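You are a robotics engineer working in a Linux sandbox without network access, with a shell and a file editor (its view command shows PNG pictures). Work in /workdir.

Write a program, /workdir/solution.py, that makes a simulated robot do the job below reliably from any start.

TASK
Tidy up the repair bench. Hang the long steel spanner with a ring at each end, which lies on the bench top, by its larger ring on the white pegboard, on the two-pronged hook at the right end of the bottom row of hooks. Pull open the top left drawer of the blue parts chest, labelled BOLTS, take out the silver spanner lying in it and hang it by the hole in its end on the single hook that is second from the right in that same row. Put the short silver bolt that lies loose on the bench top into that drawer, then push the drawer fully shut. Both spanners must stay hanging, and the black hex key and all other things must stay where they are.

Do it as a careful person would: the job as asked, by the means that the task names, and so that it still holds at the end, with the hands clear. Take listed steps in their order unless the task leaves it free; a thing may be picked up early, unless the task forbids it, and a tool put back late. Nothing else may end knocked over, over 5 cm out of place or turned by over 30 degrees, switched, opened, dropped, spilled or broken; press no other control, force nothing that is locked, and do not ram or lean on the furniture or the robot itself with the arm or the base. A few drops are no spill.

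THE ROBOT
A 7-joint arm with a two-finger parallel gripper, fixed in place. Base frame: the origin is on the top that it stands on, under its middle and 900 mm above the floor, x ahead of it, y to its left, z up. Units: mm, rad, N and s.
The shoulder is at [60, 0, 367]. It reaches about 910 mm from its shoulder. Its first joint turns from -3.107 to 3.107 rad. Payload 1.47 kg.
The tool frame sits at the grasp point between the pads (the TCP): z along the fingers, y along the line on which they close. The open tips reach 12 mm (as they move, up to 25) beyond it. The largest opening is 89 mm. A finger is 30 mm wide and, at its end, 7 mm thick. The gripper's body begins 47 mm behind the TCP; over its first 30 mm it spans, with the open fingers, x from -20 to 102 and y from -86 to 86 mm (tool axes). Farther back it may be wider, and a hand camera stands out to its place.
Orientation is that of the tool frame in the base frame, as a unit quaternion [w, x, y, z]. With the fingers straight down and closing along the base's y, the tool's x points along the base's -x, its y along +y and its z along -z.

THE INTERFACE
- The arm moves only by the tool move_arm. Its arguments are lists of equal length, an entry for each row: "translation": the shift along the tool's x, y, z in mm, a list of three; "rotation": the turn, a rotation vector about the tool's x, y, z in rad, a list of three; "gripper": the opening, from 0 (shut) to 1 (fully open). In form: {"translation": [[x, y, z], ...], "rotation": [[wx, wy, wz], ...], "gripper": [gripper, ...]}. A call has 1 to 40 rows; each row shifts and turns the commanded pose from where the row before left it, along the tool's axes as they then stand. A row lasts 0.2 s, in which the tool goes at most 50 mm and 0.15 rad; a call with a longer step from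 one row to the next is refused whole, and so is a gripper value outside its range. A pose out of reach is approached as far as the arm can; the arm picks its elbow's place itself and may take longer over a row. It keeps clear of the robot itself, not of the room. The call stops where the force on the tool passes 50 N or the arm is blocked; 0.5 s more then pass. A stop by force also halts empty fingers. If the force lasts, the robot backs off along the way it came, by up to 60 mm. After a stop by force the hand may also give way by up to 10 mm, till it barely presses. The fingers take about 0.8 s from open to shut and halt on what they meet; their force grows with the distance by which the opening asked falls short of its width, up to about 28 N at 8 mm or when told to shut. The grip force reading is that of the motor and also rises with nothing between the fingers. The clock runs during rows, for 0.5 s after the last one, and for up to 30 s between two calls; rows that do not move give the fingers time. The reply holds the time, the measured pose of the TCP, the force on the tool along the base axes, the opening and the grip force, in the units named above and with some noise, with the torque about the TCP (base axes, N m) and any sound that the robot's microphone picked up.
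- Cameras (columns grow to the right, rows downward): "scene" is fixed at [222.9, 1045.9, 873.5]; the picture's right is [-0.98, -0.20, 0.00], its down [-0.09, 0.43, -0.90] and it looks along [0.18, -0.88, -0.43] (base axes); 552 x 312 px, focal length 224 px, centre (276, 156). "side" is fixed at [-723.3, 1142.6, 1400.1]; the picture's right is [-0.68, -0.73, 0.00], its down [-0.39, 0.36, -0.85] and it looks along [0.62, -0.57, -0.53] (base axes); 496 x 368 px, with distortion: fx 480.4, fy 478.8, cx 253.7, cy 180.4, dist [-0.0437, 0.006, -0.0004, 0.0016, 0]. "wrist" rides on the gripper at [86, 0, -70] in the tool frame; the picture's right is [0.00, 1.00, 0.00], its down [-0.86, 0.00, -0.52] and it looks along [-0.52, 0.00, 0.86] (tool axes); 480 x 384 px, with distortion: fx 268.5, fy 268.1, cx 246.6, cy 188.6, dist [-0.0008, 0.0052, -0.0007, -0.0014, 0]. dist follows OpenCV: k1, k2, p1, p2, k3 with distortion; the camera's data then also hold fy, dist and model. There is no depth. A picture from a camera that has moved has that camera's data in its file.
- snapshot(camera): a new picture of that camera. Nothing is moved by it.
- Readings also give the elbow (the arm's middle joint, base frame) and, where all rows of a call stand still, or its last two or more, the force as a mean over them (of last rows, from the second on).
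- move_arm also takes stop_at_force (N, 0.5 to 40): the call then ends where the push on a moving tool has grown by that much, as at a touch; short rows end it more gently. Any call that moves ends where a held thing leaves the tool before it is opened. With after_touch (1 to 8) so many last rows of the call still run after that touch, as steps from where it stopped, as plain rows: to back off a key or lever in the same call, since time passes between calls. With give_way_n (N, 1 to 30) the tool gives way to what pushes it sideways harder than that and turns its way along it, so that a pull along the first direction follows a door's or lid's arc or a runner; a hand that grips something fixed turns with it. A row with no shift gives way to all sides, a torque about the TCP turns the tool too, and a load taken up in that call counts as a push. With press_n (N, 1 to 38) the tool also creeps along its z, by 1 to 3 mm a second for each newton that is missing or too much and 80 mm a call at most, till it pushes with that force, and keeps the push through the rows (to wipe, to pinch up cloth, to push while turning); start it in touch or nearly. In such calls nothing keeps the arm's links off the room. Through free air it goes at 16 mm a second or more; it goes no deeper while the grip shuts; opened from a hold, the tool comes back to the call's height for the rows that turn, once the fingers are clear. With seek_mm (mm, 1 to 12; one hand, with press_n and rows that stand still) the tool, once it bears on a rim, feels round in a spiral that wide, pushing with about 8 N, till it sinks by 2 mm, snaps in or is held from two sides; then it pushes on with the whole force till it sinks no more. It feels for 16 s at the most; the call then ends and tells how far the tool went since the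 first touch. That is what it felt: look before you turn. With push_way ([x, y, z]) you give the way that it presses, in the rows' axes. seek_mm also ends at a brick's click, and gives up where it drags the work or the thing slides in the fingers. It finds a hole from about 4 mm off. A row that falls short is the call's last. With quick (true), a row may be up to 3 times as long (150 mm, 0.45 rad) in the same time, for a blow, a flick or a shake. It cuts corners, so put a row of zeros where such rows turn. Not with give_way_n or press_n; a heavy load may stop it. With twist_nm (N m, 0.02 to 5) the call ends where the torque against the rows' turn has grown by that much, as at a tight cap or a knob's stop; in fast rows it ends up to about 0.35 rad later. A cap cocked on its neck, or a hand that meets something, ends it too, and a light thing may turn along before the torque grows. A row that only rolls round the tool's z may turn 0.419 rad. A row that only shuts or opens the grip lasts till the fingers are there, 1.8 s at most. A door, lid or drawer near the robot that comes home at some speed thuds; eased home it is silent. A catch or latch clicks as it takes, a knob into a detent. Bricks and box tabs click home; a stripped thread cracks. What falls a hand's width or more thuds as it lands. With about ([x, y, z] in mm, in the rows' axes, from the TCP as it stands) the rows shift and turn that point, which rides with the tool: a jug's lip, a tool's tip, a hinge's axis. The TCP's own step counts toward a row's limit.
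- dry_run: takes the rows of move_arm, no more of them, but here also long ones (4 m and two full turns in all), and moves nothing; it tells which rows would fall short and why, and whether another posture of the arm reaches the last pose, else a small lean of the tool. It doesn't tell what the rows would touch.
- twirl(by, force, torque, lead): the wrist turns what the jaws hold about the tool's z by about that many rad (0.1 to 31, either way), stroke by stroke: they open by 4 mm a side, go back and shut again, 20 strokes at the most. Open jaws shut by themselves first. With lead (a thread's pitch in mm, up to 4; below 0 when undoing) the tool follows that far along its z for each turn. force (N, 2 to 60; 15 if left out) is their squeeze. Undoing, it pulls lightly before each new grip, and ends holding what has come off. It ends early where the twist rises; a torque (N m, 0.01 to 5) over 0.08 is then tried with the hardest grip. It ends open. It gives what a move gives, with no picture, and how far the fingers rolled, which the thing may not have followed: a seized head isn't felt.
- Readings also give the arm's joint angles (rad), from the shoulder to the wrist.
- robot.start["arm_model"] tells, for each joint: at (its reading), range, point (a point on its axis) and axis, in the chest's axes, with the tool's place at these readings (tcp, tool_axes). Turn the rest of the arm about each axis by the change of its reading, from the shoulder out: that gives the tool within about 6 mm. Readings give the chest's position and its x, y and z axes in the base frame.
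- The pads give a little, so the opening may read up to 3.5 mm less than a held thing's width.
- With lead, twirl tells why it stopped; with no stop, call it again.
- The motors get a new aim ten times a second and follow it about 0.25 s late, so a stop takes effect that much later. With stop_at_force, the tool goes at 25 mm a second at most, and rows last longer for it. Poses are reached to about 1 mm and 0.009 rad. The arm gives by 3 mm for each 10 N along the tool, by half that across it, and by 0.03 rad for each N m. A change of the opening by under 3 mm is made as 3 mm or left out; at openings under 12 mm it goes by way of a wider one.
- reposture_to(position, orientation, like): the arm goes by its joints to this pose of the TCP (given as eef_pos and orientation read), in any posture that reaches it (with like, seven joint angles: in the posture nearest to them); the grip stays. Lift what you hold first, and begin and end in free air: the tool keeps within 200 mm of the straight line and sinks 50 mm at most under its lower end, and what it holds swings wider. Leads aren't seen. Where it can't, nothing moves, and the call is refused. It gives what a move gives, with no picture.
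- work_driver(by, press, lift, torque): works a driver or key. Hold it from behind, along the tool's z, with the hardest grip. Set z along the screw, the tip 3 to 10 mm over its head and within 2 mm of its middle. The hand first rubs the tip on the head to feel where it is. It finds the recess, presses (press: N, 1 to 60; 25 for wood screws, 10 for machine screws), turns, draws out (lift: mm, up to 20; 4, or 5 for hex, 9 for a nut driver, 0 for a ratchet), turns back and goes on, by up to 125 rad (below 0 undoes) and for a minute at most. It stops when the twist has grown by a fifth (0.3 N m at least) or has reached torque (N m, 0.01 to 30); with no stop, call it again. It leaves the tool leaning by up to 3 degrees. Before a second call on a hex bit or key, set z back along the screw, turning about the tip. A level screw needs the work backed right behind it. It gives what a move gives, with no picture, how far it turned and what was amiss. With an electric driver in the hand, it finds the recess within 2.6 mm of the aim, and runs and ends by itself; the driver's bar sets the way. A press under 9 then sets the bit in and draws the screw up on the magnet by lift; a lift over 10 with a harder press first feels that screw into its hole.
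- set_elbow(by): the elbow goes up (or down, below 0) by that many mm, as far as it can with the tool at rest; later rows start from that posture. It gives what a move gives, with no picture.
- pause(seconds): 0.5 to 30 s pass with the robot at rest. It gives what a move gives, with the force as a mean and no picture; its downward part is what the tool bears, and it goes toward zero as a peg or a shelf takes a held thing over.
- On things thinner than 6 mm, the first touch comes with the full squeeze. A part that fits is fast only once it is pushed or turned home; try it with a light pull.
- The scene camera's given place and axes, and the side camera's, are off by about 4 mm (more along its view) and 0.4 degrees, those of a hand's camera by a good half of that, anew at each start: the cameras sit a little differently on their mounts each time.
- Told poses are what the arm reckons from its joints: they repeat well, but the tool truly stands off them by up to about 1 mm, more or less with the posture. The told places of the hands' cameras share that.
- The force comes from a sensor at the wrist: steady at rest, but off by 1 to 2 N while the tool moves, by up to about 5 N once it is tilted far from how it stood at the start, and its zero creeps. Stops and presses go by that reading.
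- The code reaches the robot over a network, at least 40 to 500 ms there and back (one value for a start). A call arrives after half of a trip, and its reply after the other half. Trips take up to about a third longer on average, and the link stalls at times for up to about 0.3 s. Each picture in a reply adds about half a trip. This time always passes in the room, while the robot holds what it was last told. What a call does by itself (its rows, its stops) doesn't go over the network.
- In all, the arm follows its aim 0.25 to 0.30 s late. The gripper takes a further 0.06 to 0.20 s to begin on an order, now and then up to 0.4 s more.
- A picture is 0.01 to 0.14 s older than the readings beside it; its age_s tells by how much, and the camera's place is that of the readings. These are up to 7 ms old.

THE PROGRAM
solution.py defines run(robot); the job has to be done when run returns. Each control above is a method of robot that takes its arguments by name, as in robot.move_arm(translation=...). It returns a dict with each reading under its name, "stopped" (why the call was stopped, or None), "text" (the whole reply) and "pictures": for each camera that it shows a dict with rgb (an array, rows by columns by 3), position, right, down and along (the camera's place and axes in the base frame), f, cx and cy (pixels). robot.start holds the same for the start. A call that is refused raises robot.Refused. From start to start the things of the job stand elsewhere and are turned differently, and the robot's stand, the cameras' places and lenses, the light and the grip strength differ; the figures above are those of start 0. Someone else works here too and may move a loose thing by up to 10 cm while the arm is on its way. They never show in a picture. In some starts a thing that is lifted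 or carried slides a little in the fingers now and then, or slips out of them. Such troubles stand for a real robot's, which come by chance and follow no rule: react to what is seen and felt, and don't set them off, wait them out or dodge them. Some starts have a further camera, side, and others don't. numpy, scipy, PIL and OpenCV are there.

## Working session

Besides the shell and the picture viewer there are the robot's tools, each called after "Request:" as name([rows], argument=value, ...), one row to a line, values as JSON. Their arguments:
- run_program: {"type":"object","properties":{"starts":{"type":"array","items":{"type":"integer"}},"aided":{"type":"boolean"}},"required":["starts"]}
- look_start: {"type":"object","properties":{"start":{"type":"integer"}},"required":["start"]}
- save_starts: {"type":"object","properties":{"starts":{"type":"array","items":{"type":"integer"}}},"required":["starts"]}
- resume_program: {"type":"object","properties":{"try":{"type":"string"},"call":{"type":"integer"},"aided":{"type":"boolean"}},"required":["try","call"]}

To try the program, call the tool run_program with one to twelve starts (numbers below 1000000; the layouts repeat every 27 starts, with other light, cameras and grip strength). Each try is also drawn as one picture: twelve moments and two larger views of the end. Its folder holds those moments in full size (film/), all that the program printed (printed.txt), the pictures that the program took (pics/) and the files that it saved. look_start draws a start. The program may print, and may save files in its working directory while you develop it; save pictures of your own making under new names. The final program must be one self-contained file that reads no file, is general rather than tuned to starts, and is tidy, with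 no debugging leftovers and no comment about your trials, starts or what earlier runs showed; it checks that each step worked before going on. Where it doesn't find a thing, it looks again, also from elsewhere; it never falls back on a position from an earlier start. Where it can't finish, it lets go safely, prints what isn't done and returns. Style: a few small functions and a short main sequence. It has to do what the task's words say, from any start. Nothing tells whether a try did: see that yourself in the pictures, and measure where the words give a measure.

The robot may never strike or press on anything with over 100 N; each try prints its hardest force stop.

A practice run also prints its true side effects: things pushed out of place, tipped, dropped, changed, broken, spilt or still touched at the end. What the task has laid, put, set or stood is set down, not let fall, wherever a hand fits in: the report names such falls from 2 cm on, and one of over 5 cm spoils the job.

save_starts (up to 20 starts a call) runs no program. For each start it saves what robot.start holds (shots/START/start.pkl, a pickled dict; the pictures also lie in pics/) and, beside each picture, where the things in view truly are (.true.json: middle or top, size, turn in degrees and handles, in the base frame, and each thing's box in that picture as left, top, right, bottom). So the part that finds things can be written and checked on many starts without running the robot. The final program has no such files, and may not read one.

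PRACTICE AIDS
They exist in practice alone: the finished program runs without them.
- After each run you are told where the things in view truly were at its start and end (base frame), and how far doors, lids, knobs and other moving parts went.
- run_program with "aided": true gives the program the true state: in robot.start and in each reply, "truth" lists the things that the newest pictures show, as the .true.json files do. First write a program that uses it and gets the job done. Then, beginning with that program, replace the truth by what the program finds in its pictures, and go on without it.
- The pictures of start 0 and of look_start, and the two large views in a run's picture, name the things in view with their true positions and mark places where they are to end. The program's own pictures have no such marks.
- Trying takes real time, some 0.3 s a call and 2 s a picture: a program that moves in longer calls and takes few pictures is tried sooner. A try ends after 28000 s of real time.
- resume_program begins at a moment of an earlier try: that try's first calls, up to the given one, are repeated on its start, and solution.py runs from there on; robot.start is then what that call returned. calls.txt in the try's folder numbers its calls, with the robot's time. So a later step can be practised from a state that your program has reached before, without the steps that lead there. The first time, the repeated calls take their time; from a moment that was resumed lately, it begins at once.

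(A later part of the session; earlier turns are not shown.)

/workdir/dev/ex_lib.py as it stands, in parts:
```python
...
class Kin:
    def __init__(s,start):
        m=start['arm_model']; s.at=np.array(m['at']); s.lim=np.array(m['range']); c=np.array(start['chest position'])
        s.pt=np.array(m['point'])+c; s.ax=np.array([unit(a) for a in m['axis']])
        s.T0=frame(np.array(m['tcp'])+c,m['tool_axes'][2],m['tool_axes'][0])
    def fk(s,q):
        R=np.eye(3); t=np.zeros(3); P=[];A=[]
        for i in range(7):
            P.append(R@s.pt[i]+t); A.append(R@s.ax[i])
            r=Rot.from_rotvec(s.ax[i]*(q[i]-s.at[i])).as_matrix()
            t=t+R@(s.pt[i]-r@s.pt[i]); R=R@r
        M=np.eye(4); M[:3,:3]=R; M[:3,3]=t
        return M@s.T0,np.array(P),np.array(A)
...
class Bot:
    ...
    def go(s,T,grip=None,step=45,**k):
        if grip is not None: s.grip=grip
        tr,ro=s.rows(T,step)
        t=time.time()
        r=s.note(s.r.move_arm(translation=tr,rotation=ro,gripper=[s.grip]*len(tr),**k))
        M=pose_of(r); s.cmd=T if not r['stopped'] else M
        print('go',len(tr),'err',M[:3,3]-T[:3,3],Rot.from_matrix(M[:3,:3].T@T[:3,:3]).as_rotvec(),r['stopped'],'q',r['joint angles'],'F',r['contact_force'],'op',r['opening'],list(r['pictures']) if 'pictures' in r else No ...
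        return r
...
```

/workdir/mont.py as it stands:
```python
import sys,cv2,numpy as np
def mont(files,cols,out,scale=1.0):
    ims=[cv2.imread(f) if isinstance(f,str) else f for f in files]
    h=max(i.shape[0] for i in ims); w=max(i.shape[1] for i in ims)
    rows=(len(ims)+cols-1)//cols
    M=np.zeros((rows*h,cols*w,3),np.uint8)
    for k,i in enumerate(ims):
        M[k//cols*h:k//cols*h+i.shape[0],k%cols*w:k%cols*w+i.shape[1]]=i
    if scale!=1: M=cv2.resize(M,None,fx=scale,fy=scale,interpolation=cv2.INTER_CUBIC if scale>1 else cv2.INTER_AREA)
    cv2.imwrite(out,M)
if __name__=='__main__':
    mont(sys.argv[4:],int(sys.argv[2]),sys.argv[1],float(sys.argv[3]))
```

View /workdir/v/a.png

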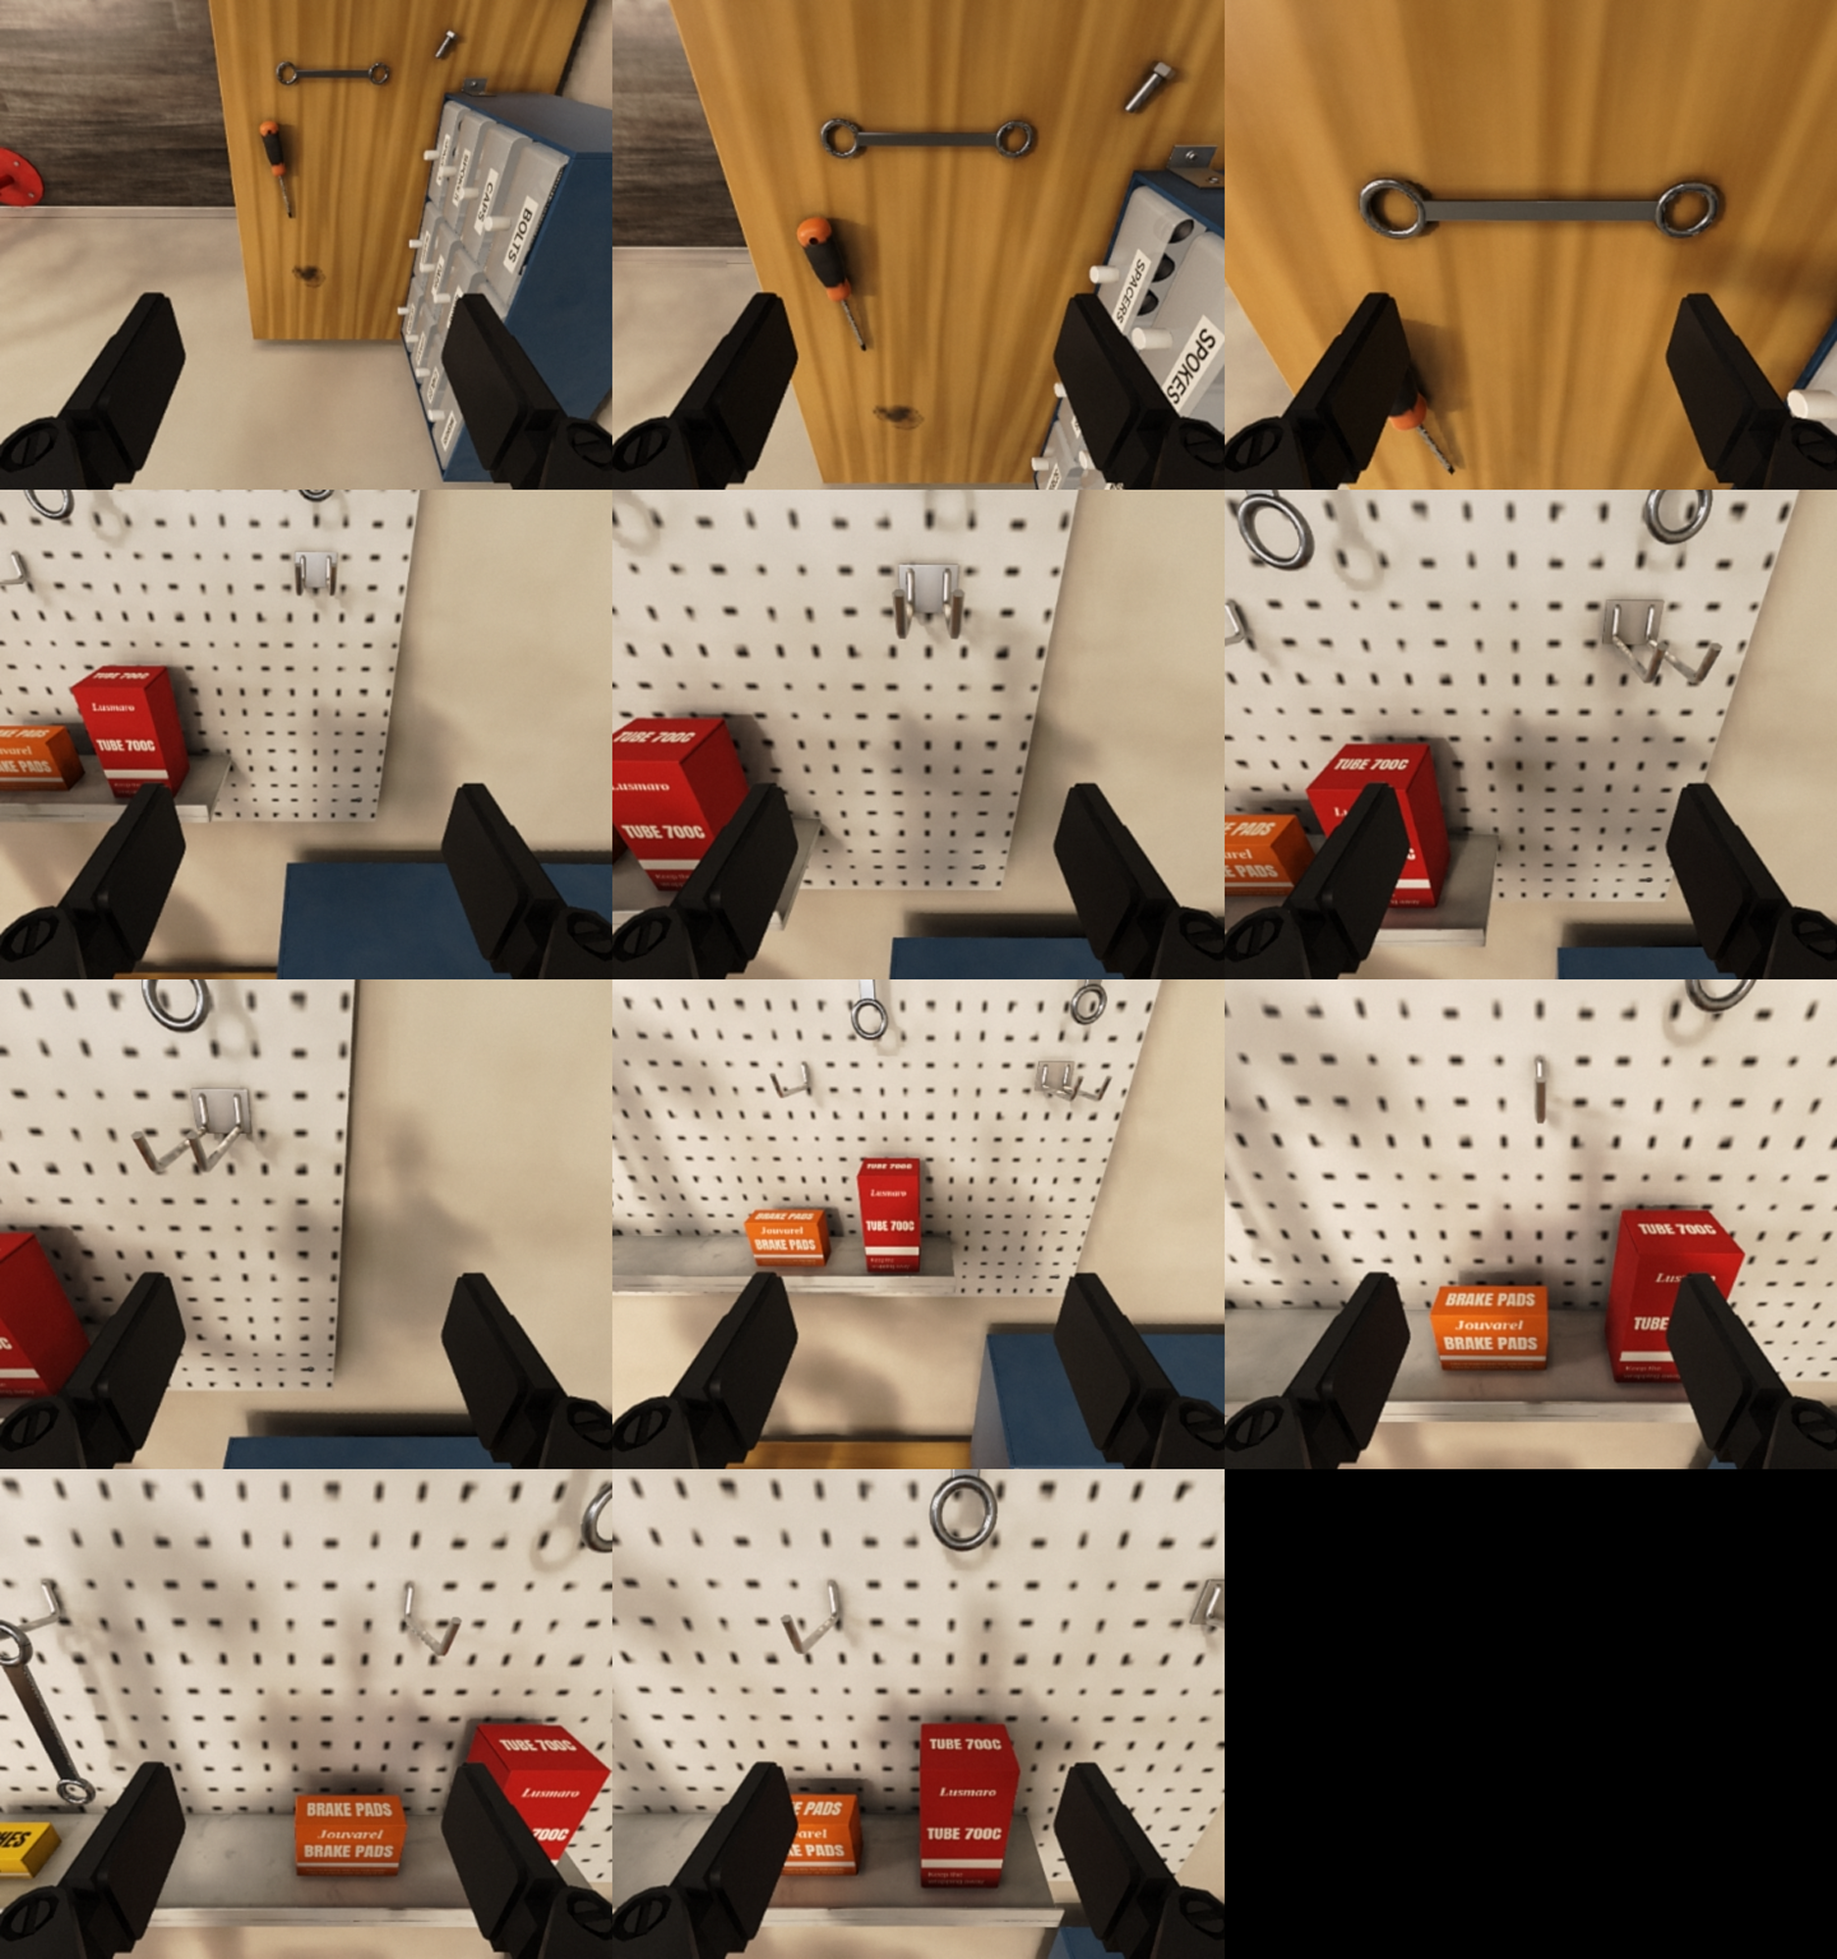

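```bash
cd /workdir; cat > dev/util.py <<'E'
import numpy as np, cv2, pickle, sys
sys.path.insert(0,'/workdir')
from mont import mont
np.set_printoptions(precision=2,suppress=True,linewidth=160)
def load(run):
    B,log=pickle.load(open(f'/workdir/runs/{run}/log.pkl','rb'))
    return B,[(t,r['pictures'][c]) for t,c,r in log]
def KD(p): return np.array([[p['f'],0,p['cx']],[0,p.get('fy',p['f']),p['cy']],[0,0,1.]]),np.array(p.get('dist',np.zeros(5)),float)
def camR(p):
    U,_,V=np.linalg.svd(np.array([p['right'],p['down'],p['along']])); return U@V
def proj(p,B,X):
    X=np.atleast_2d(X)@B[:3,:3].T+B[:3,3]; C=(X-p['position'])@camR(p).T
    K,D=KD(p); return cv2.projectPoints(C,np.zeros(3),np.zeros(3),K,D)[0][:,0]
def ray(p,B,uv):
    K,D=KD(p); n=cv2.undistortPoints(np.array([[uv]],float),K,D)[0,0]
    d=camR(p).T@np.r_[n,1]; return B[:3,:3].T@(p['position']-B[:3,3]),B[:3,:3].T@d/np.linalg.norm(d)
def tri(B,obs):
    A=np.zeros((3,3));b=np.zeros(3)
    for p,uv in obs:
        o,d=ray(p,B,uv); M=np.eye(3)-np.outer(d,d); A+=M;b+=M@o
    X=np.linalg.solve(A,b); return X,[np.round(proj(p,B,X)[0]-uv,1).tolist() for p,uv in obs]
def onplane(p,B,uv,ax,val):
    o,d=ray(p,B,uv); return o+d*(val-o[ax])/d[ax]
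def crop(p,c,r=40,s=6,grid=10):
    im=p['rgb'][:,:,::-1]; x0,y0=int(c[0]-r),int(c[1]-r)
    M=np.array([[s,0,-s*x0],[0,s,-s*y0]],float)
    o=cv2.warpAffine(np.ascontiguousarray(im),M,(2*r*s,2*r*s),flags=cv2.INTER_CUBIC)
    for x in range((x0//grid+1)*grid,x0+2*r,grid):
        cv2.line(o,((x-x0)*s,0),((x-x0)*s,8),(0,0,255)); cv2.putText(o,str(x),((x-x0)*s-12,20),0,.35,(0,0,255))
    for y in range((y0//grid+1)*grid,y0+2*r,grid):
        cv2.line(o,(0,(y-y0)*s),(8,(y-y0)*s),(0,0,255)); cv2.putText(o,str(y),(9,(y-y0)*s+3),0,.35,(0,0,255))
    for x in range((x0//grid+1)*grid,x0+2*r,grid):
        for y in range((y0//grid+1)*grid,y0+2*r,grid): cv2.circle(o,((x-x0)*s,(y-y0)*s),1,(255,0,0),-1)
    return o
def ortho(p,B,o,ex,ey,w,h,s=1.0):
    gx,gy=np.meshgrid(np.arange(int(w*s))/s,np.arange(int(h*s))/s)
    X=np.array(o)+gx.reshape(-1,1)*np.array(ex)+gy.reshape(-1,1)*np.array(ey)
    uv=proj(p,B,X).astype(np.float32).reshape(gx.shape+(2,))
    return cv2.remap(np.ascontiguousarray(p['rgb'][:,:,::-1]),uv[...,0],uv[...,1],cv2.INTER_CUBIC)
E
cat > /tmp/a.py <<'E'
import sys; sys.path.insert(0,'/workdir/dev')
from util import *
B,L=load('003_start1')
ims=[]
for i,(t,p) in enumerate(L):
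    print(i,t)
for i,X in [(3,(0,0,730)),(4,(0,0,730)),(5,(0,0,730)),(7,(-254,0,730)),(8,(-254,0,730)),(9,(-254,0,730))]:
    p=L[i][1]; ims.append(crop(p,proj(p,B,X)[0],50,5))
mont(ims,3,'/workdir/v/a.png')
E
python3 /tmp/a.py
```

```text
0 bench
1 bench2
2 hookR
3 (0, -100, 680)
4 (-60, -100, 700)
5 (60, -100, 700)
6 (-130, -250, 700)
7 (-254, -100, 680)
8 (-314, -100, 700)
9 (-194, -100, 700)
10 
11 
```

View /workdir/v/a.png

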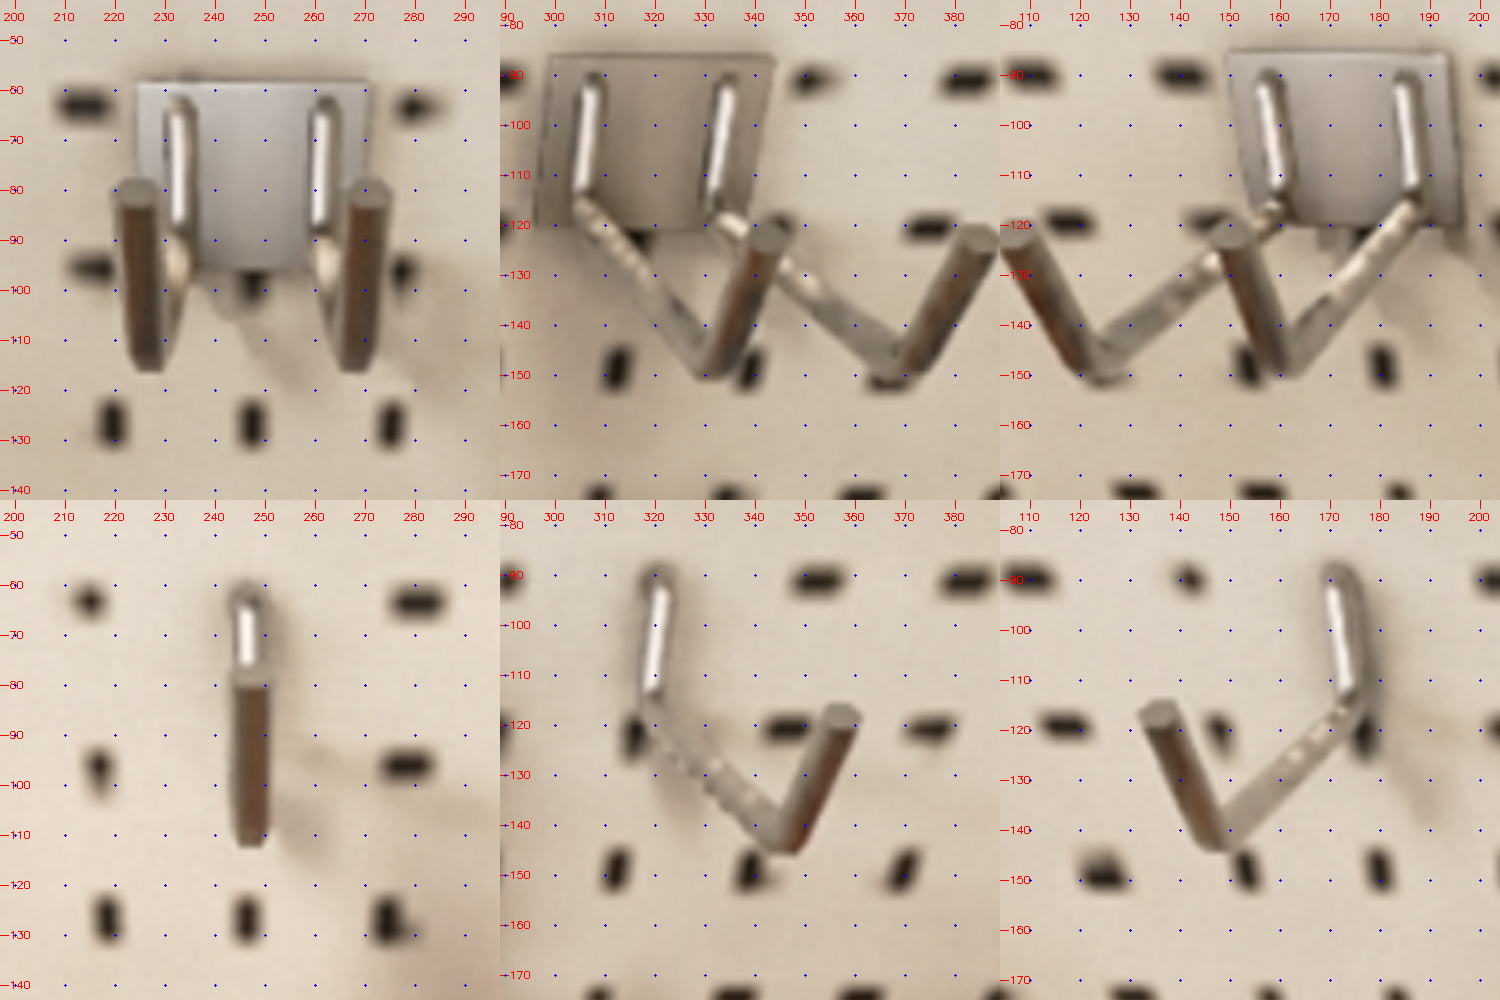

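View /workdir/runs/003_start1/film.png

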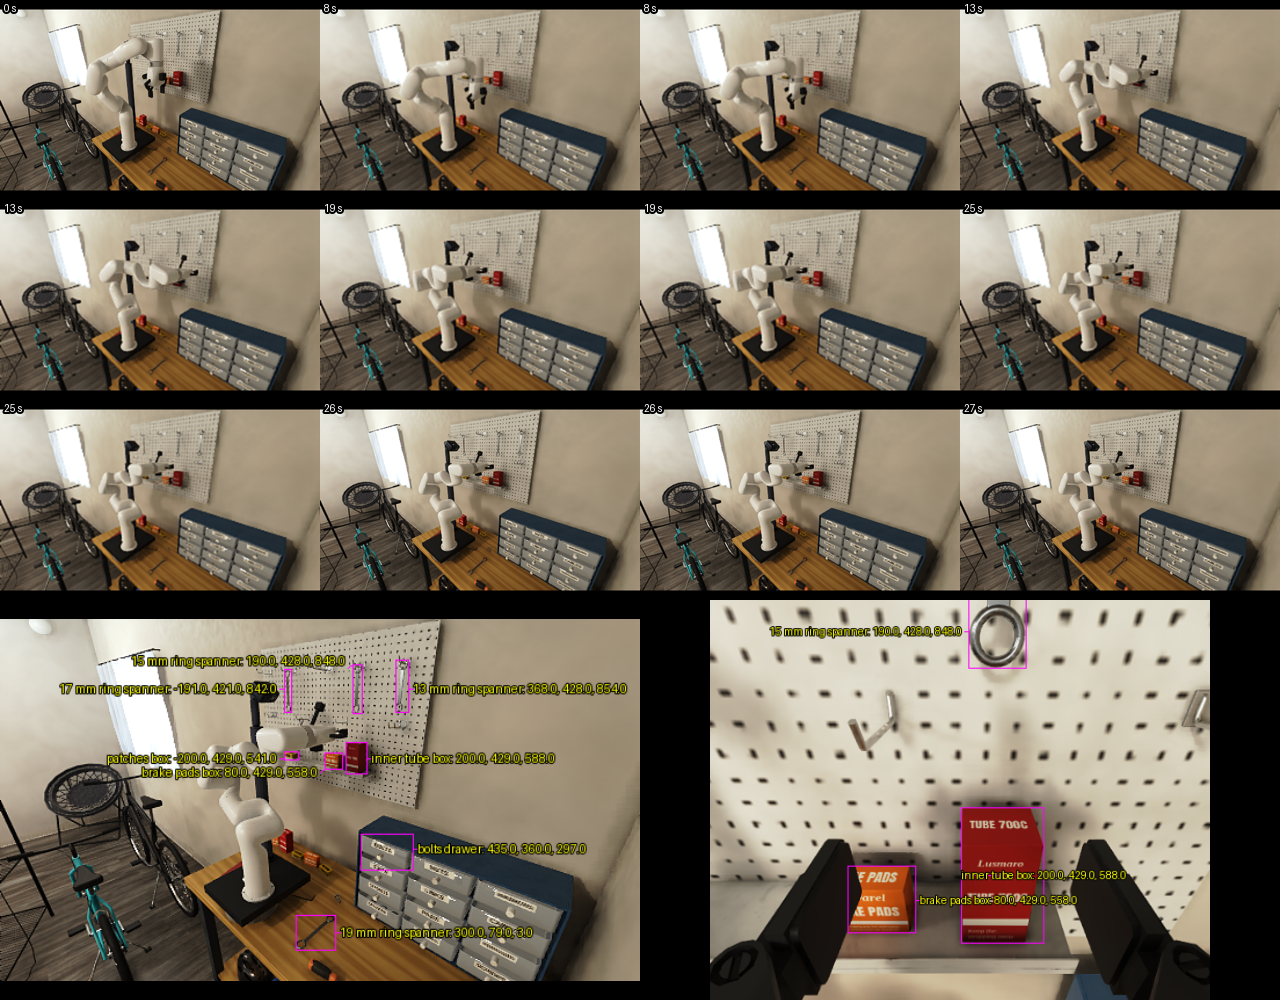

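```bash
cd /workdir; cat > /tmp/a.py <<'E'
import sys; sys.path.insert(0,'/workdir/dev')
from util import *
B,L=load('003_start1')
P=[p for t,p in L]
def T(name,*o): print(name,*tri(B,[(P[i],np.array(uv,float)) for i,uv in o]))
T('R left tip',(3,(224.5,80.3)),(4,(342.8,122.2)),(5,(107.5,121.5)))
T('R right tip',(3,(271,80.3)),(4,(384.8,122.4)),(5,(149.5,121.8)))
T('R left bend',(3,(226.5,113)),(4,(331,147.5)),(5,(122,147.5)))
T('R right bend',(3,(268,113)),(4,(369,147.5)),(5,(160.5,147.5)))
T('R left root',(3,(233,89)),(4,(305.5,115)),(5,(159.5,115)))
T('R left top',(3,(232.5,63)),(4,(307.5,91)),(5,(157.5,90)))
T('plate TL',(3,(224,58)),(4,(298.5,85.7)),(5,(149,85)))
T('plate TR',(3,(271,58)),(4,(344,86)),(5,(194,85)))
T('3 tip',(7,(247,78.3)),(8,(357.3,118.2)),(9,(135.7,117.5)))
T('3 bend',(7,(247,109)),(8,(345.5,142.5)),(9,(147.5,142)))
T('3 root',(7,(246.5,89)),(8,(319,116)),(9,(174,115.5)))
T('3 top',(7,(246.5,63)),(8,(321,90.5)),(9,(171.5,90)))
T('hole',(7,(246.5,127)),(8,(312,149)),(9,(180,148.7)))
T('hole',(3,(247.3,127)),(4,(312.3,148.7)),(5,(180.6,148.4)))
T('hole',(7,(280.5,63.5)),(8,(352.5,91)),(9,(205,91)))
ims=[ortho(P[i],B,(-450,58,850),(1,0,0),(0,0,-1),600,450,1.3) for i in (2,6)]
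mont(ims,2,'/workdir/v/a.png')
E
python3 /tmp/a.py
```

```text
R left tip [-11.04 -35.34 743.14] [[0.0, -0.3], [-0.0, -0.3], [0.1, 0.6]]
R right tip [ 10.6  -35.5  743.15] [[-0.6, -0.1], [0.4, -0.4], [0.4, 0.5]]
R left bend [-11.61 -25.98 725.18] [[-0.3, -0.5], [0.1, 0.1], [0.3, 0.3]]
R right bend [ 10.53 -25.7  725.15] [[-0.6, -0.4], [0.3, 0.0], [0.4, 0.3]]
R left root [-11.94  50.18 722.59] [[-0.2, 0.0], [0.1, -0.1], [0.1, 0.0]]
R left top [-11.77  54.61 740.92] [[0.2, -0.3], [-0.1, -0.4], [0.0, 0.7]]
plate TL [-18.7   57.65 744.21] [[-0.2, -0.5], [0.1, -0.2], [0.3, 0.6]]
plate TR [ 17.54  56.66 744.38] [[0.1, -0.4], [-0.1, -0.4], [0.1, 0.8]]
3 tip [-254.37  -26.07  742.34] [[0.2, 0.2], [-0.1, 0.4], [-0.2, -0.6]]
3 bend [-254.4   -16.53  724.6 ] [[0.2, 0.1], [-0.1, 0.4], [-0.2, -0.6]]
3 root [-254.76   50.71  721.92] [[0.4, 1.1], [0.0, -0.2], [-0.4, -0.8]]
3 top [-254.91   55.1   740.84] [[0.2, -0.0], [-0.1, 0.3], [-0.1, -0.3]]
hole [-255.08   57.18  689.62] [[-0.0, 0.4], [0.1, 0.2], [-0.1, -0.5]]
hole [ -0.55  58.32 689.5 ] [[-0.0, -0.2], [-0.0, -0.1], [0.0, 0.3]]
hole [-228.53   57.71  739.97] [[0.3, 0.4], [-0.1, 0.3], [-0.2, -0.7]]
```

View /workdir/v/a.png

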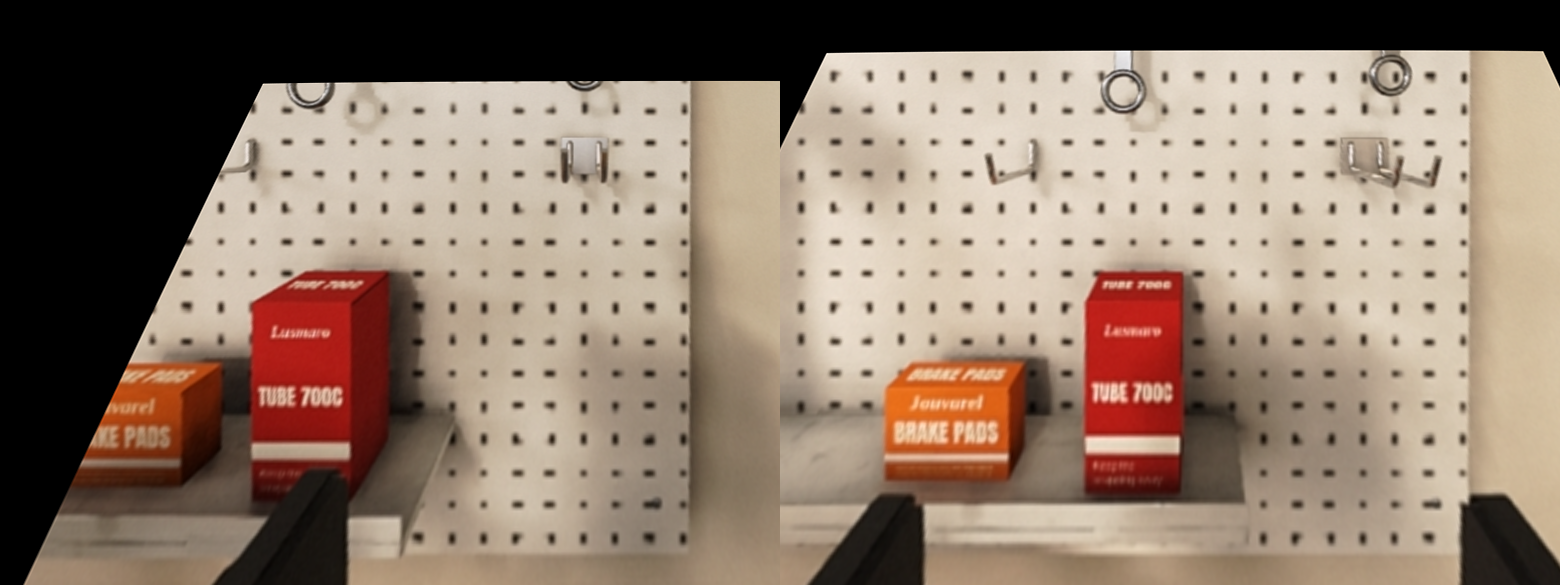

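```bash
cd /workdir; cat >> dev/util.py <<'E'
import json
def start(i):
    s=pickle.load(open(f'/workdir/shots/{i}/start.pkl','rb'))
    th={}
    for c in s['pictures']:
        for t in json.load(open(f'/workdir/shots/{i}/pics/000_{c}.true.json'))['things']: th[t['name']]=t
    h=th['bottom right pegboard hook']; a=np.radians(h['yaw'])
    B=np.eye(4); B[:2,:2]=[[np.cos(a),-np.sin(a)],[np.sin(a),np.cos(a)]]; B[:2,3]=h['top'][:2]
    return s,B,th
def drawbox(im,p,B,lo,hi,s,col=(0,255,0)):
    import itertools
    C=np.array(list(itertools.product(*zip(lo,hi))),float)
    for i in range(8):
        for j in range(i):
            if (C[i]!=C[j]).sum()==1:
                X=np.linspace(C[i],C[j],12); W=X@B[:3,:3].T+B[:3,3]
                d=(W-p['position'])@p['along']; ok=d>0.5*np.linalg.norm(W-p['position'],axis=1)
                if ok.sum()>1: cv2.polylines(im,[np.int32((proj(p,B,X[ok])+.5)*s*8-4)],False,col,1,cv2.LINE_AA,3)
def big(p,s): return cv2.resize(np.ascontiguousarray(p['rgb'][:,:,::-1]),None,fx=s,fy=s,interpolation=cv2.INTER_CUBIC)
E
cat > /tmp/a.py <<'E'
import sys; sys.path.insert(0,'/workdir/dev')
from util import *
k=0.9
def W(i,c='wrist'):
    s,B,th=start(i); p=dict(s['pictures'][c]); R=B[:3,:3]
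    p['position']=R.T@(p['position']-B[:3,3])
    for a in('right','down','along'): p[a]=R.T@p[a]
    return p
I=np.eye(4)
def T(name,*o): print(name,*tri(I,[(W(i),(np.array(uv,float)-[432*c,345.6*r])/k) for i,c,r,uv in o]))
T('top front left',(0,0,0,(358,124)),(4,0,1,(233,452)),(5,1,1,(760,538)),(12,0,2,(212,866)),(1,1,0,(832,108)),(3,3,0,(1343,169)))
T('top back left',(0,0,0,(256,200)),(4,0,1,(317,533)),(5,1,1,(676,591)),(12,0,2,(288,928)))
T('board BR',(0,0,0,(185,189)),(5,1,1,(612,593)),(4,0,1,(275,604)))
T('bottom front left',(1,1,0,(748,68)),(2,2,0,(1004,130)),(4,0,1,(229,412)),(12,0,2,(218,797)))
T('bottom back left',(2,2,0,(1047,168)),(9,3,1,(1386,465)))
for i,c,r,uv in [(1,1,0,(611,239)),(1,1,0,(580,2)),(3,3,0,(1554,272)),(9,3,1,(1646,467))]:
    print(onplane(W(i),I,(np.array(uv,float)-[432*c,345.6*r])/k,2,0))
ims=[]
for i,c in[(3,'side'),(19,'side'),(2,'scene'),(9,'scene')]:
    s,B,th=start(i); p=s['pictures'][c]; im=big(p,1.7)
    drawbox(im,p,B,(-35,-135,0),(560,30,370),1.7)
    drawbox(im,p,B,(-720,-45,510),(-100,58,528),1.7)
    drawbox(im,p,B,(-820,58,425),(82,59,1030),1.7)
    drawbox(im,p,B,(-850,-520,-30),(650,60,0),1.7)
    drawbox(im,p,I,(-165,-165,75),(165,165,100),1.7,(0,255,255))
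    drawbox(im,p,I,(-160,90,100),(-100,150,900),1.7,(0,255,255))
    ims.append(im)
mont(ims,2,'/workdir/v/a.png')
E
python3 /tmp/a.py
```

```text
top front left [ -36.67 -141.51  357.3 ] [[2.1, -0.0], [3.7, -0.7], [1.6, -3.4], [1.8, 0.6], [4.1, 3.1], [2.4, -2.1]]
top back left [-37.29  38.08 356.59] [[0.5, 0.4], [-0.3, 0.1], [-0.8, 0.7], [-0.7, -0.9]]
board BR [ 77.04  66.47 409.56] [[0.7, -0.3], [0.4, -1.7], [1.3, 1.7]]
bottom front left [ -35.43 -136.42   -5.99] [[-2.0, -0.3], [-0.5, 0.5], [1.1, -0.1], [0.6, 1.1]]
bottom back left [-164.49  -34.59  242.17] [[0.1, -0.1], [-0.2, -0.0]]
[ 579.95 -537.15    0.  ]
[-171.86 -538.59    0.  ]
[-769.9  -545.62    0.  ]
[-765.15   55.98    0.  ]
```

View /workdir/v/a.png

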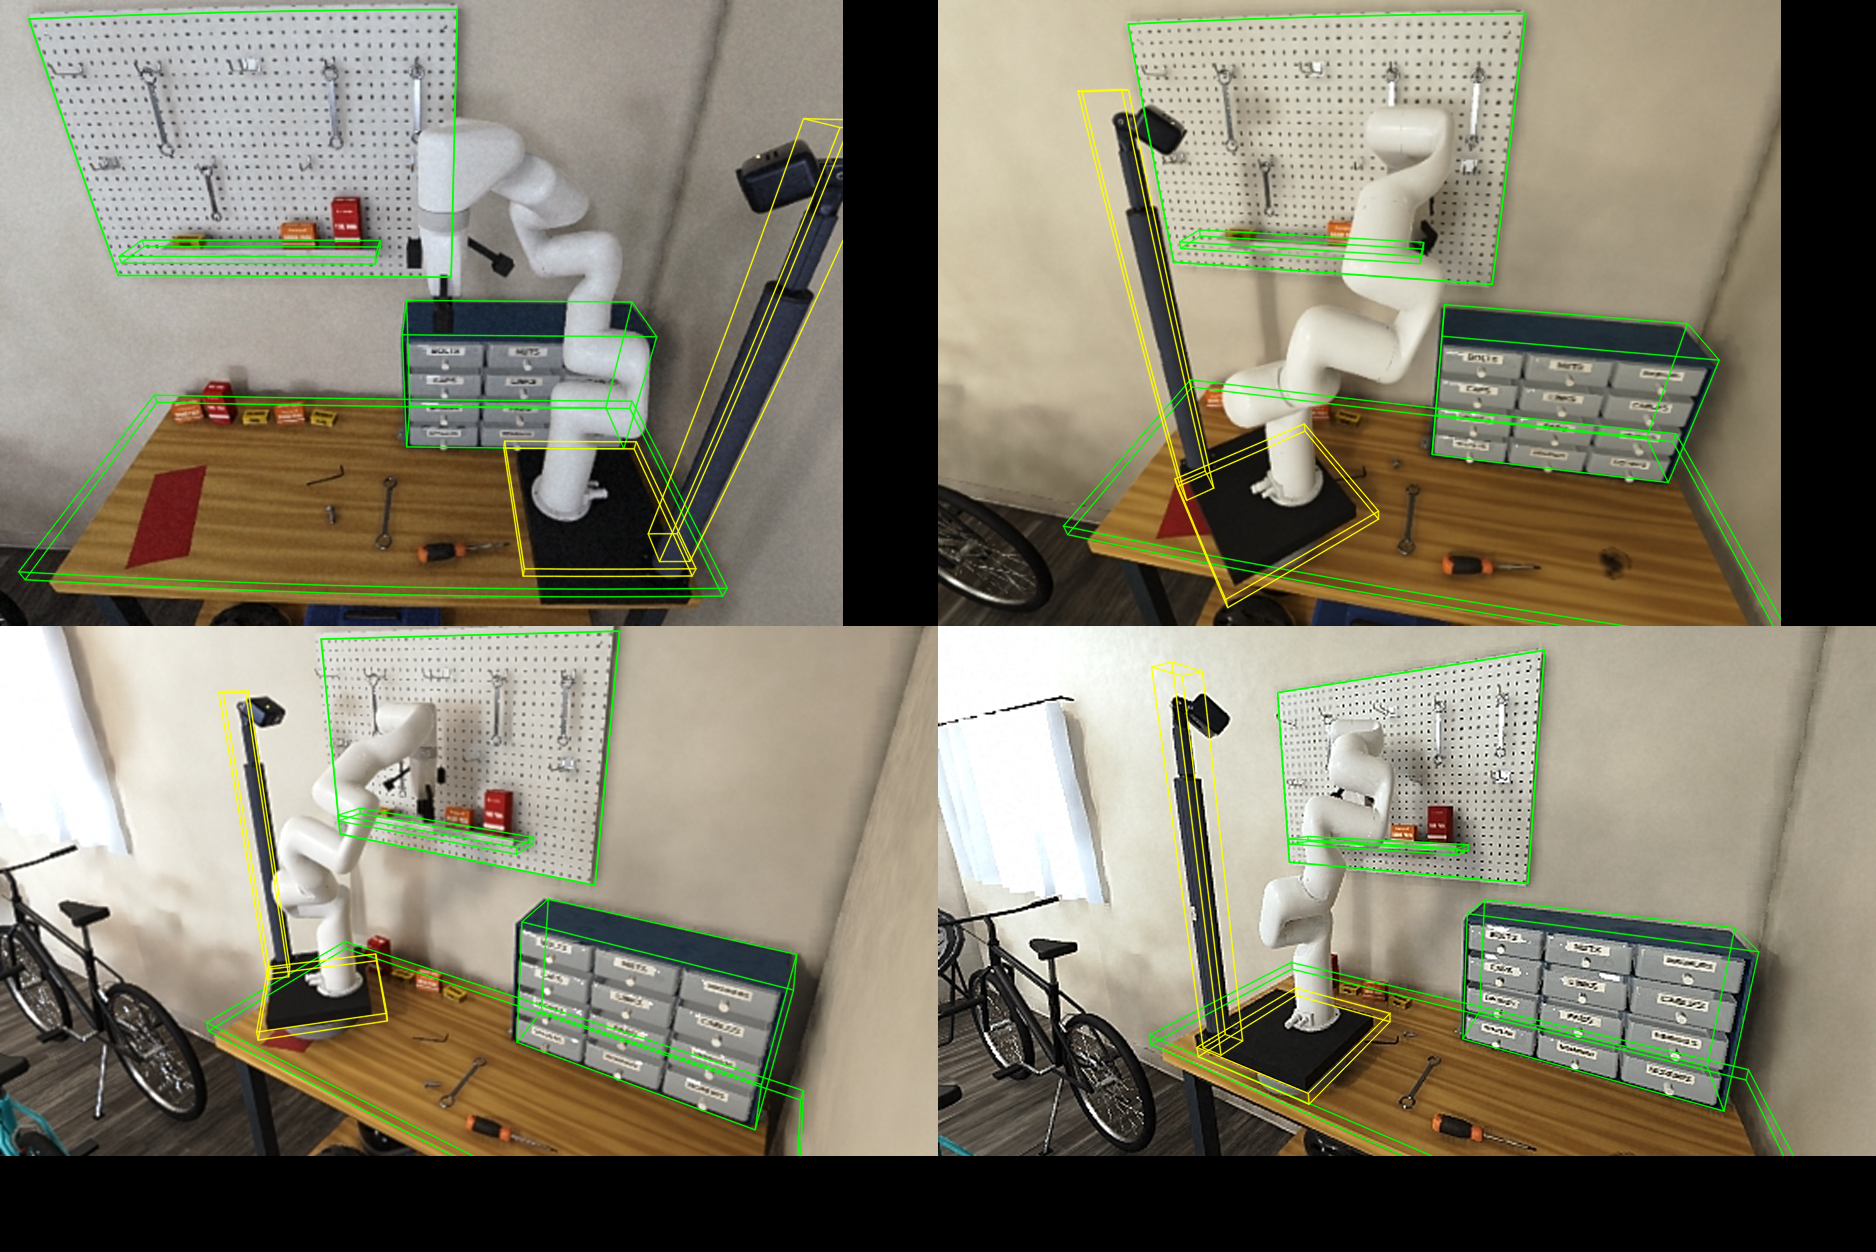

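```bash
cd /workdir; cat > /tmp/a.py <<'E'
import sys; sys.path.insert(0,'/workdir/dev')
from util import *
from ex_lib import Kin
I=np.eye(4)
off={(3,'side'):(0,0),(19,'side'):(938,0),(2,'scene'):(0,626),(9,'scene'):(938,626)}
def P(k): return start(k[0])[0]['pictures'][k[1]]
def T(name,*o): print(name,*tri(I,[(P(k),(np.array(uv,float)-off[k])/1.7) for k,uv in o]))
a,b,c,d=list(off)
T('pole foot',(a,(670,560)),(b,(1197,470)),(c,(278,962)),(d,(1218,1037)))
T('pole step',(a,(790,290)),(b,(1142,208)),(c,(253,763)),(d,(1188,777)))
T('pole head',(a,(778,178)),(b,(1162,130)),(c,(268,712)),(d,(1210,714)))
for k,uv in[(a,(541,597)),(a,(519,447)),(a,(689,596)),(b,(1234,578)),(b,(1356,503)),(c,(268,1021)),(c,(369,1004)),(d,(1305,1081)),(d,(1373,1016)),(d,(1203,1045))]:
    print(onplane(P(k),I,(np.array(uv,float)-off[k])/1.7,2,100))
# zero-pose geometry
s,B,th=start(0); K=Kin(s); F,Pp,A=K.fk(np.zeros(7)); print(F,Pp,A,sep='\n')
s,B,th=start(1); K=Kin(s); F,Pp,A=K.fk(np.zeros(7)); print(F,Pp,A,sep='\n')
ims=[]
for i,c in[(3,'side'),(19,'side'),(2,'side'),(4,'side'),(1,'scene'),(7,'side')]:
    s,B,th=start(i); p=s['pictures'][c]; im=big(p,1.5); K=Kin(s); F,Q,A=K.fk(np.array(s['joint angles']))
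    S=[(Q[0]-[0,0,z],55) for z in(0,80,160,230)]
    S+=[(Q[1]+A[1]*60+A[2]*t,58) for t in(0,70)]+[(Q[1]+A[2]*140+A[1]*25,55),(Q[1]+A[2]*205,52)]
    S+=[(Q[3],58),(Q[3]-A[3]*60,58),(Q[4]-A[4]*260-A[3]*50,52),(Q[4]-A[4]*190,50),(Q[4]-A[4]*120,48),(Q[4]-A[4]*60,45),(Q[4],48),(Q[4]+A[5]*45,45),(Q[4]-A[5]*45,45)]
    L=lambda v:F[:3,3]+F[:3,:3]@v
    S+=[(L([0,0,-z]),r) for z,r in[(250,48),(190,45),(130,45),(80,40)]]+[(L([86,0,-75]),25)]
    for X,r in S:
        uv=(proj(p,I,X)[0]+.5)*1.5; dd=(X-p['position'])@p['along']
        cv2.circle(im,tuple(np.int32(uv)),int(r*p['f']*1.5/dd),(0,0,255),1,cv2.LINE_AA)
    uv=np.int32(proj(p,I,Q[3])[0]*1.5); im=np.pad(im,((300,300),(300,300),(0,0)))
    ims.append(im[uv[1]+100:uv[1]+600,uv[0]+50:uv[0]+550])
mont(ims,3,'/workdir/v/a.png')
E
python3 /tmp/a.py
```

```text
pole foot [-121.47  150.62  109.26] [[0.6, -1.0], [-1.5, 0.7], [2.0, 1.2], [-1.1, -1.3]]
pole step [-108.16  162.93  710.33] [[0.0, -2.0], [-1.5, 0.5], [2.0, 1.7], [-1.4, -1.5]]
pole head [-55.12 140.63 840.35] [[-1.9, 0.0], [-1.2, -1.3], [0.9, 1.8], [-1.1, -1.5]]
[141.58 219.61 100.  ]
[ 130.22 -143.26  100.  ]
[-129.42  218.2   100.  ]
[-137.58 -137.42  100.  ]
[ 137.98 -123.42  100.  ]
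[-138.73 -127.3   100.  ]
[ 123.87 -114.61  100.  ]
[-141.83 -138.76  100.  ]
[ 131.01 -134.82  100.  ]
[-153.99  155.87  100.  ]
[[  -1.      0.      0.    -40.76]
 [  -0.     -1.     -0.     -0.1 ]
 [   0.     -0.      1.   1249.31]
 [   0.      0.      0.      1.  ]]
[[  60.1     0.    367.1 ]
 [  60.1     0.    367.1 ]
 [  60.1     0.04  660.09]
 [ 112.69    0.04  660.09]
 [  35.24    0.04 1002.57]
 [  35.24    0.04 1002.57]
 [ -40.75   -0.03 1099.51]]
[[ 0.  0.  1.]
 [ 0.  1.  0.]
 [ 0.  0.  1.]
 [ 0.  1.  0.]
 [ 0. -0.  1.]
 [ 0.  1.  0.]
 [ 0. -0.  1.]]
[[  -1.     -0.     -0.    -41.03]
 [   0.     -1.     -0.     -0.01]
 [  -0.     -0.      1.   1249.51]
 [   0.      0.      0.      1.  ]]
[[  60.      0.    367.1 ]
 [  60.      0.    367.1 ]
 [  60.03    0.02  660.12]
 [ 112.5     0.01  660.18]
 [  35.02    0.09 1002.69]
 [  35.02    0.09 1002.69]
 [ -41.      0.02 1099.71]]
[[ 0.  0.  1.]
 [-0.  1.  0.]
 [-0.  0.  1.]
 [ 0.  1. -0.]
 [ 0.  0.  1.]
 [ 0.  1.  0.]
 [-0. -0.  1.]]
```

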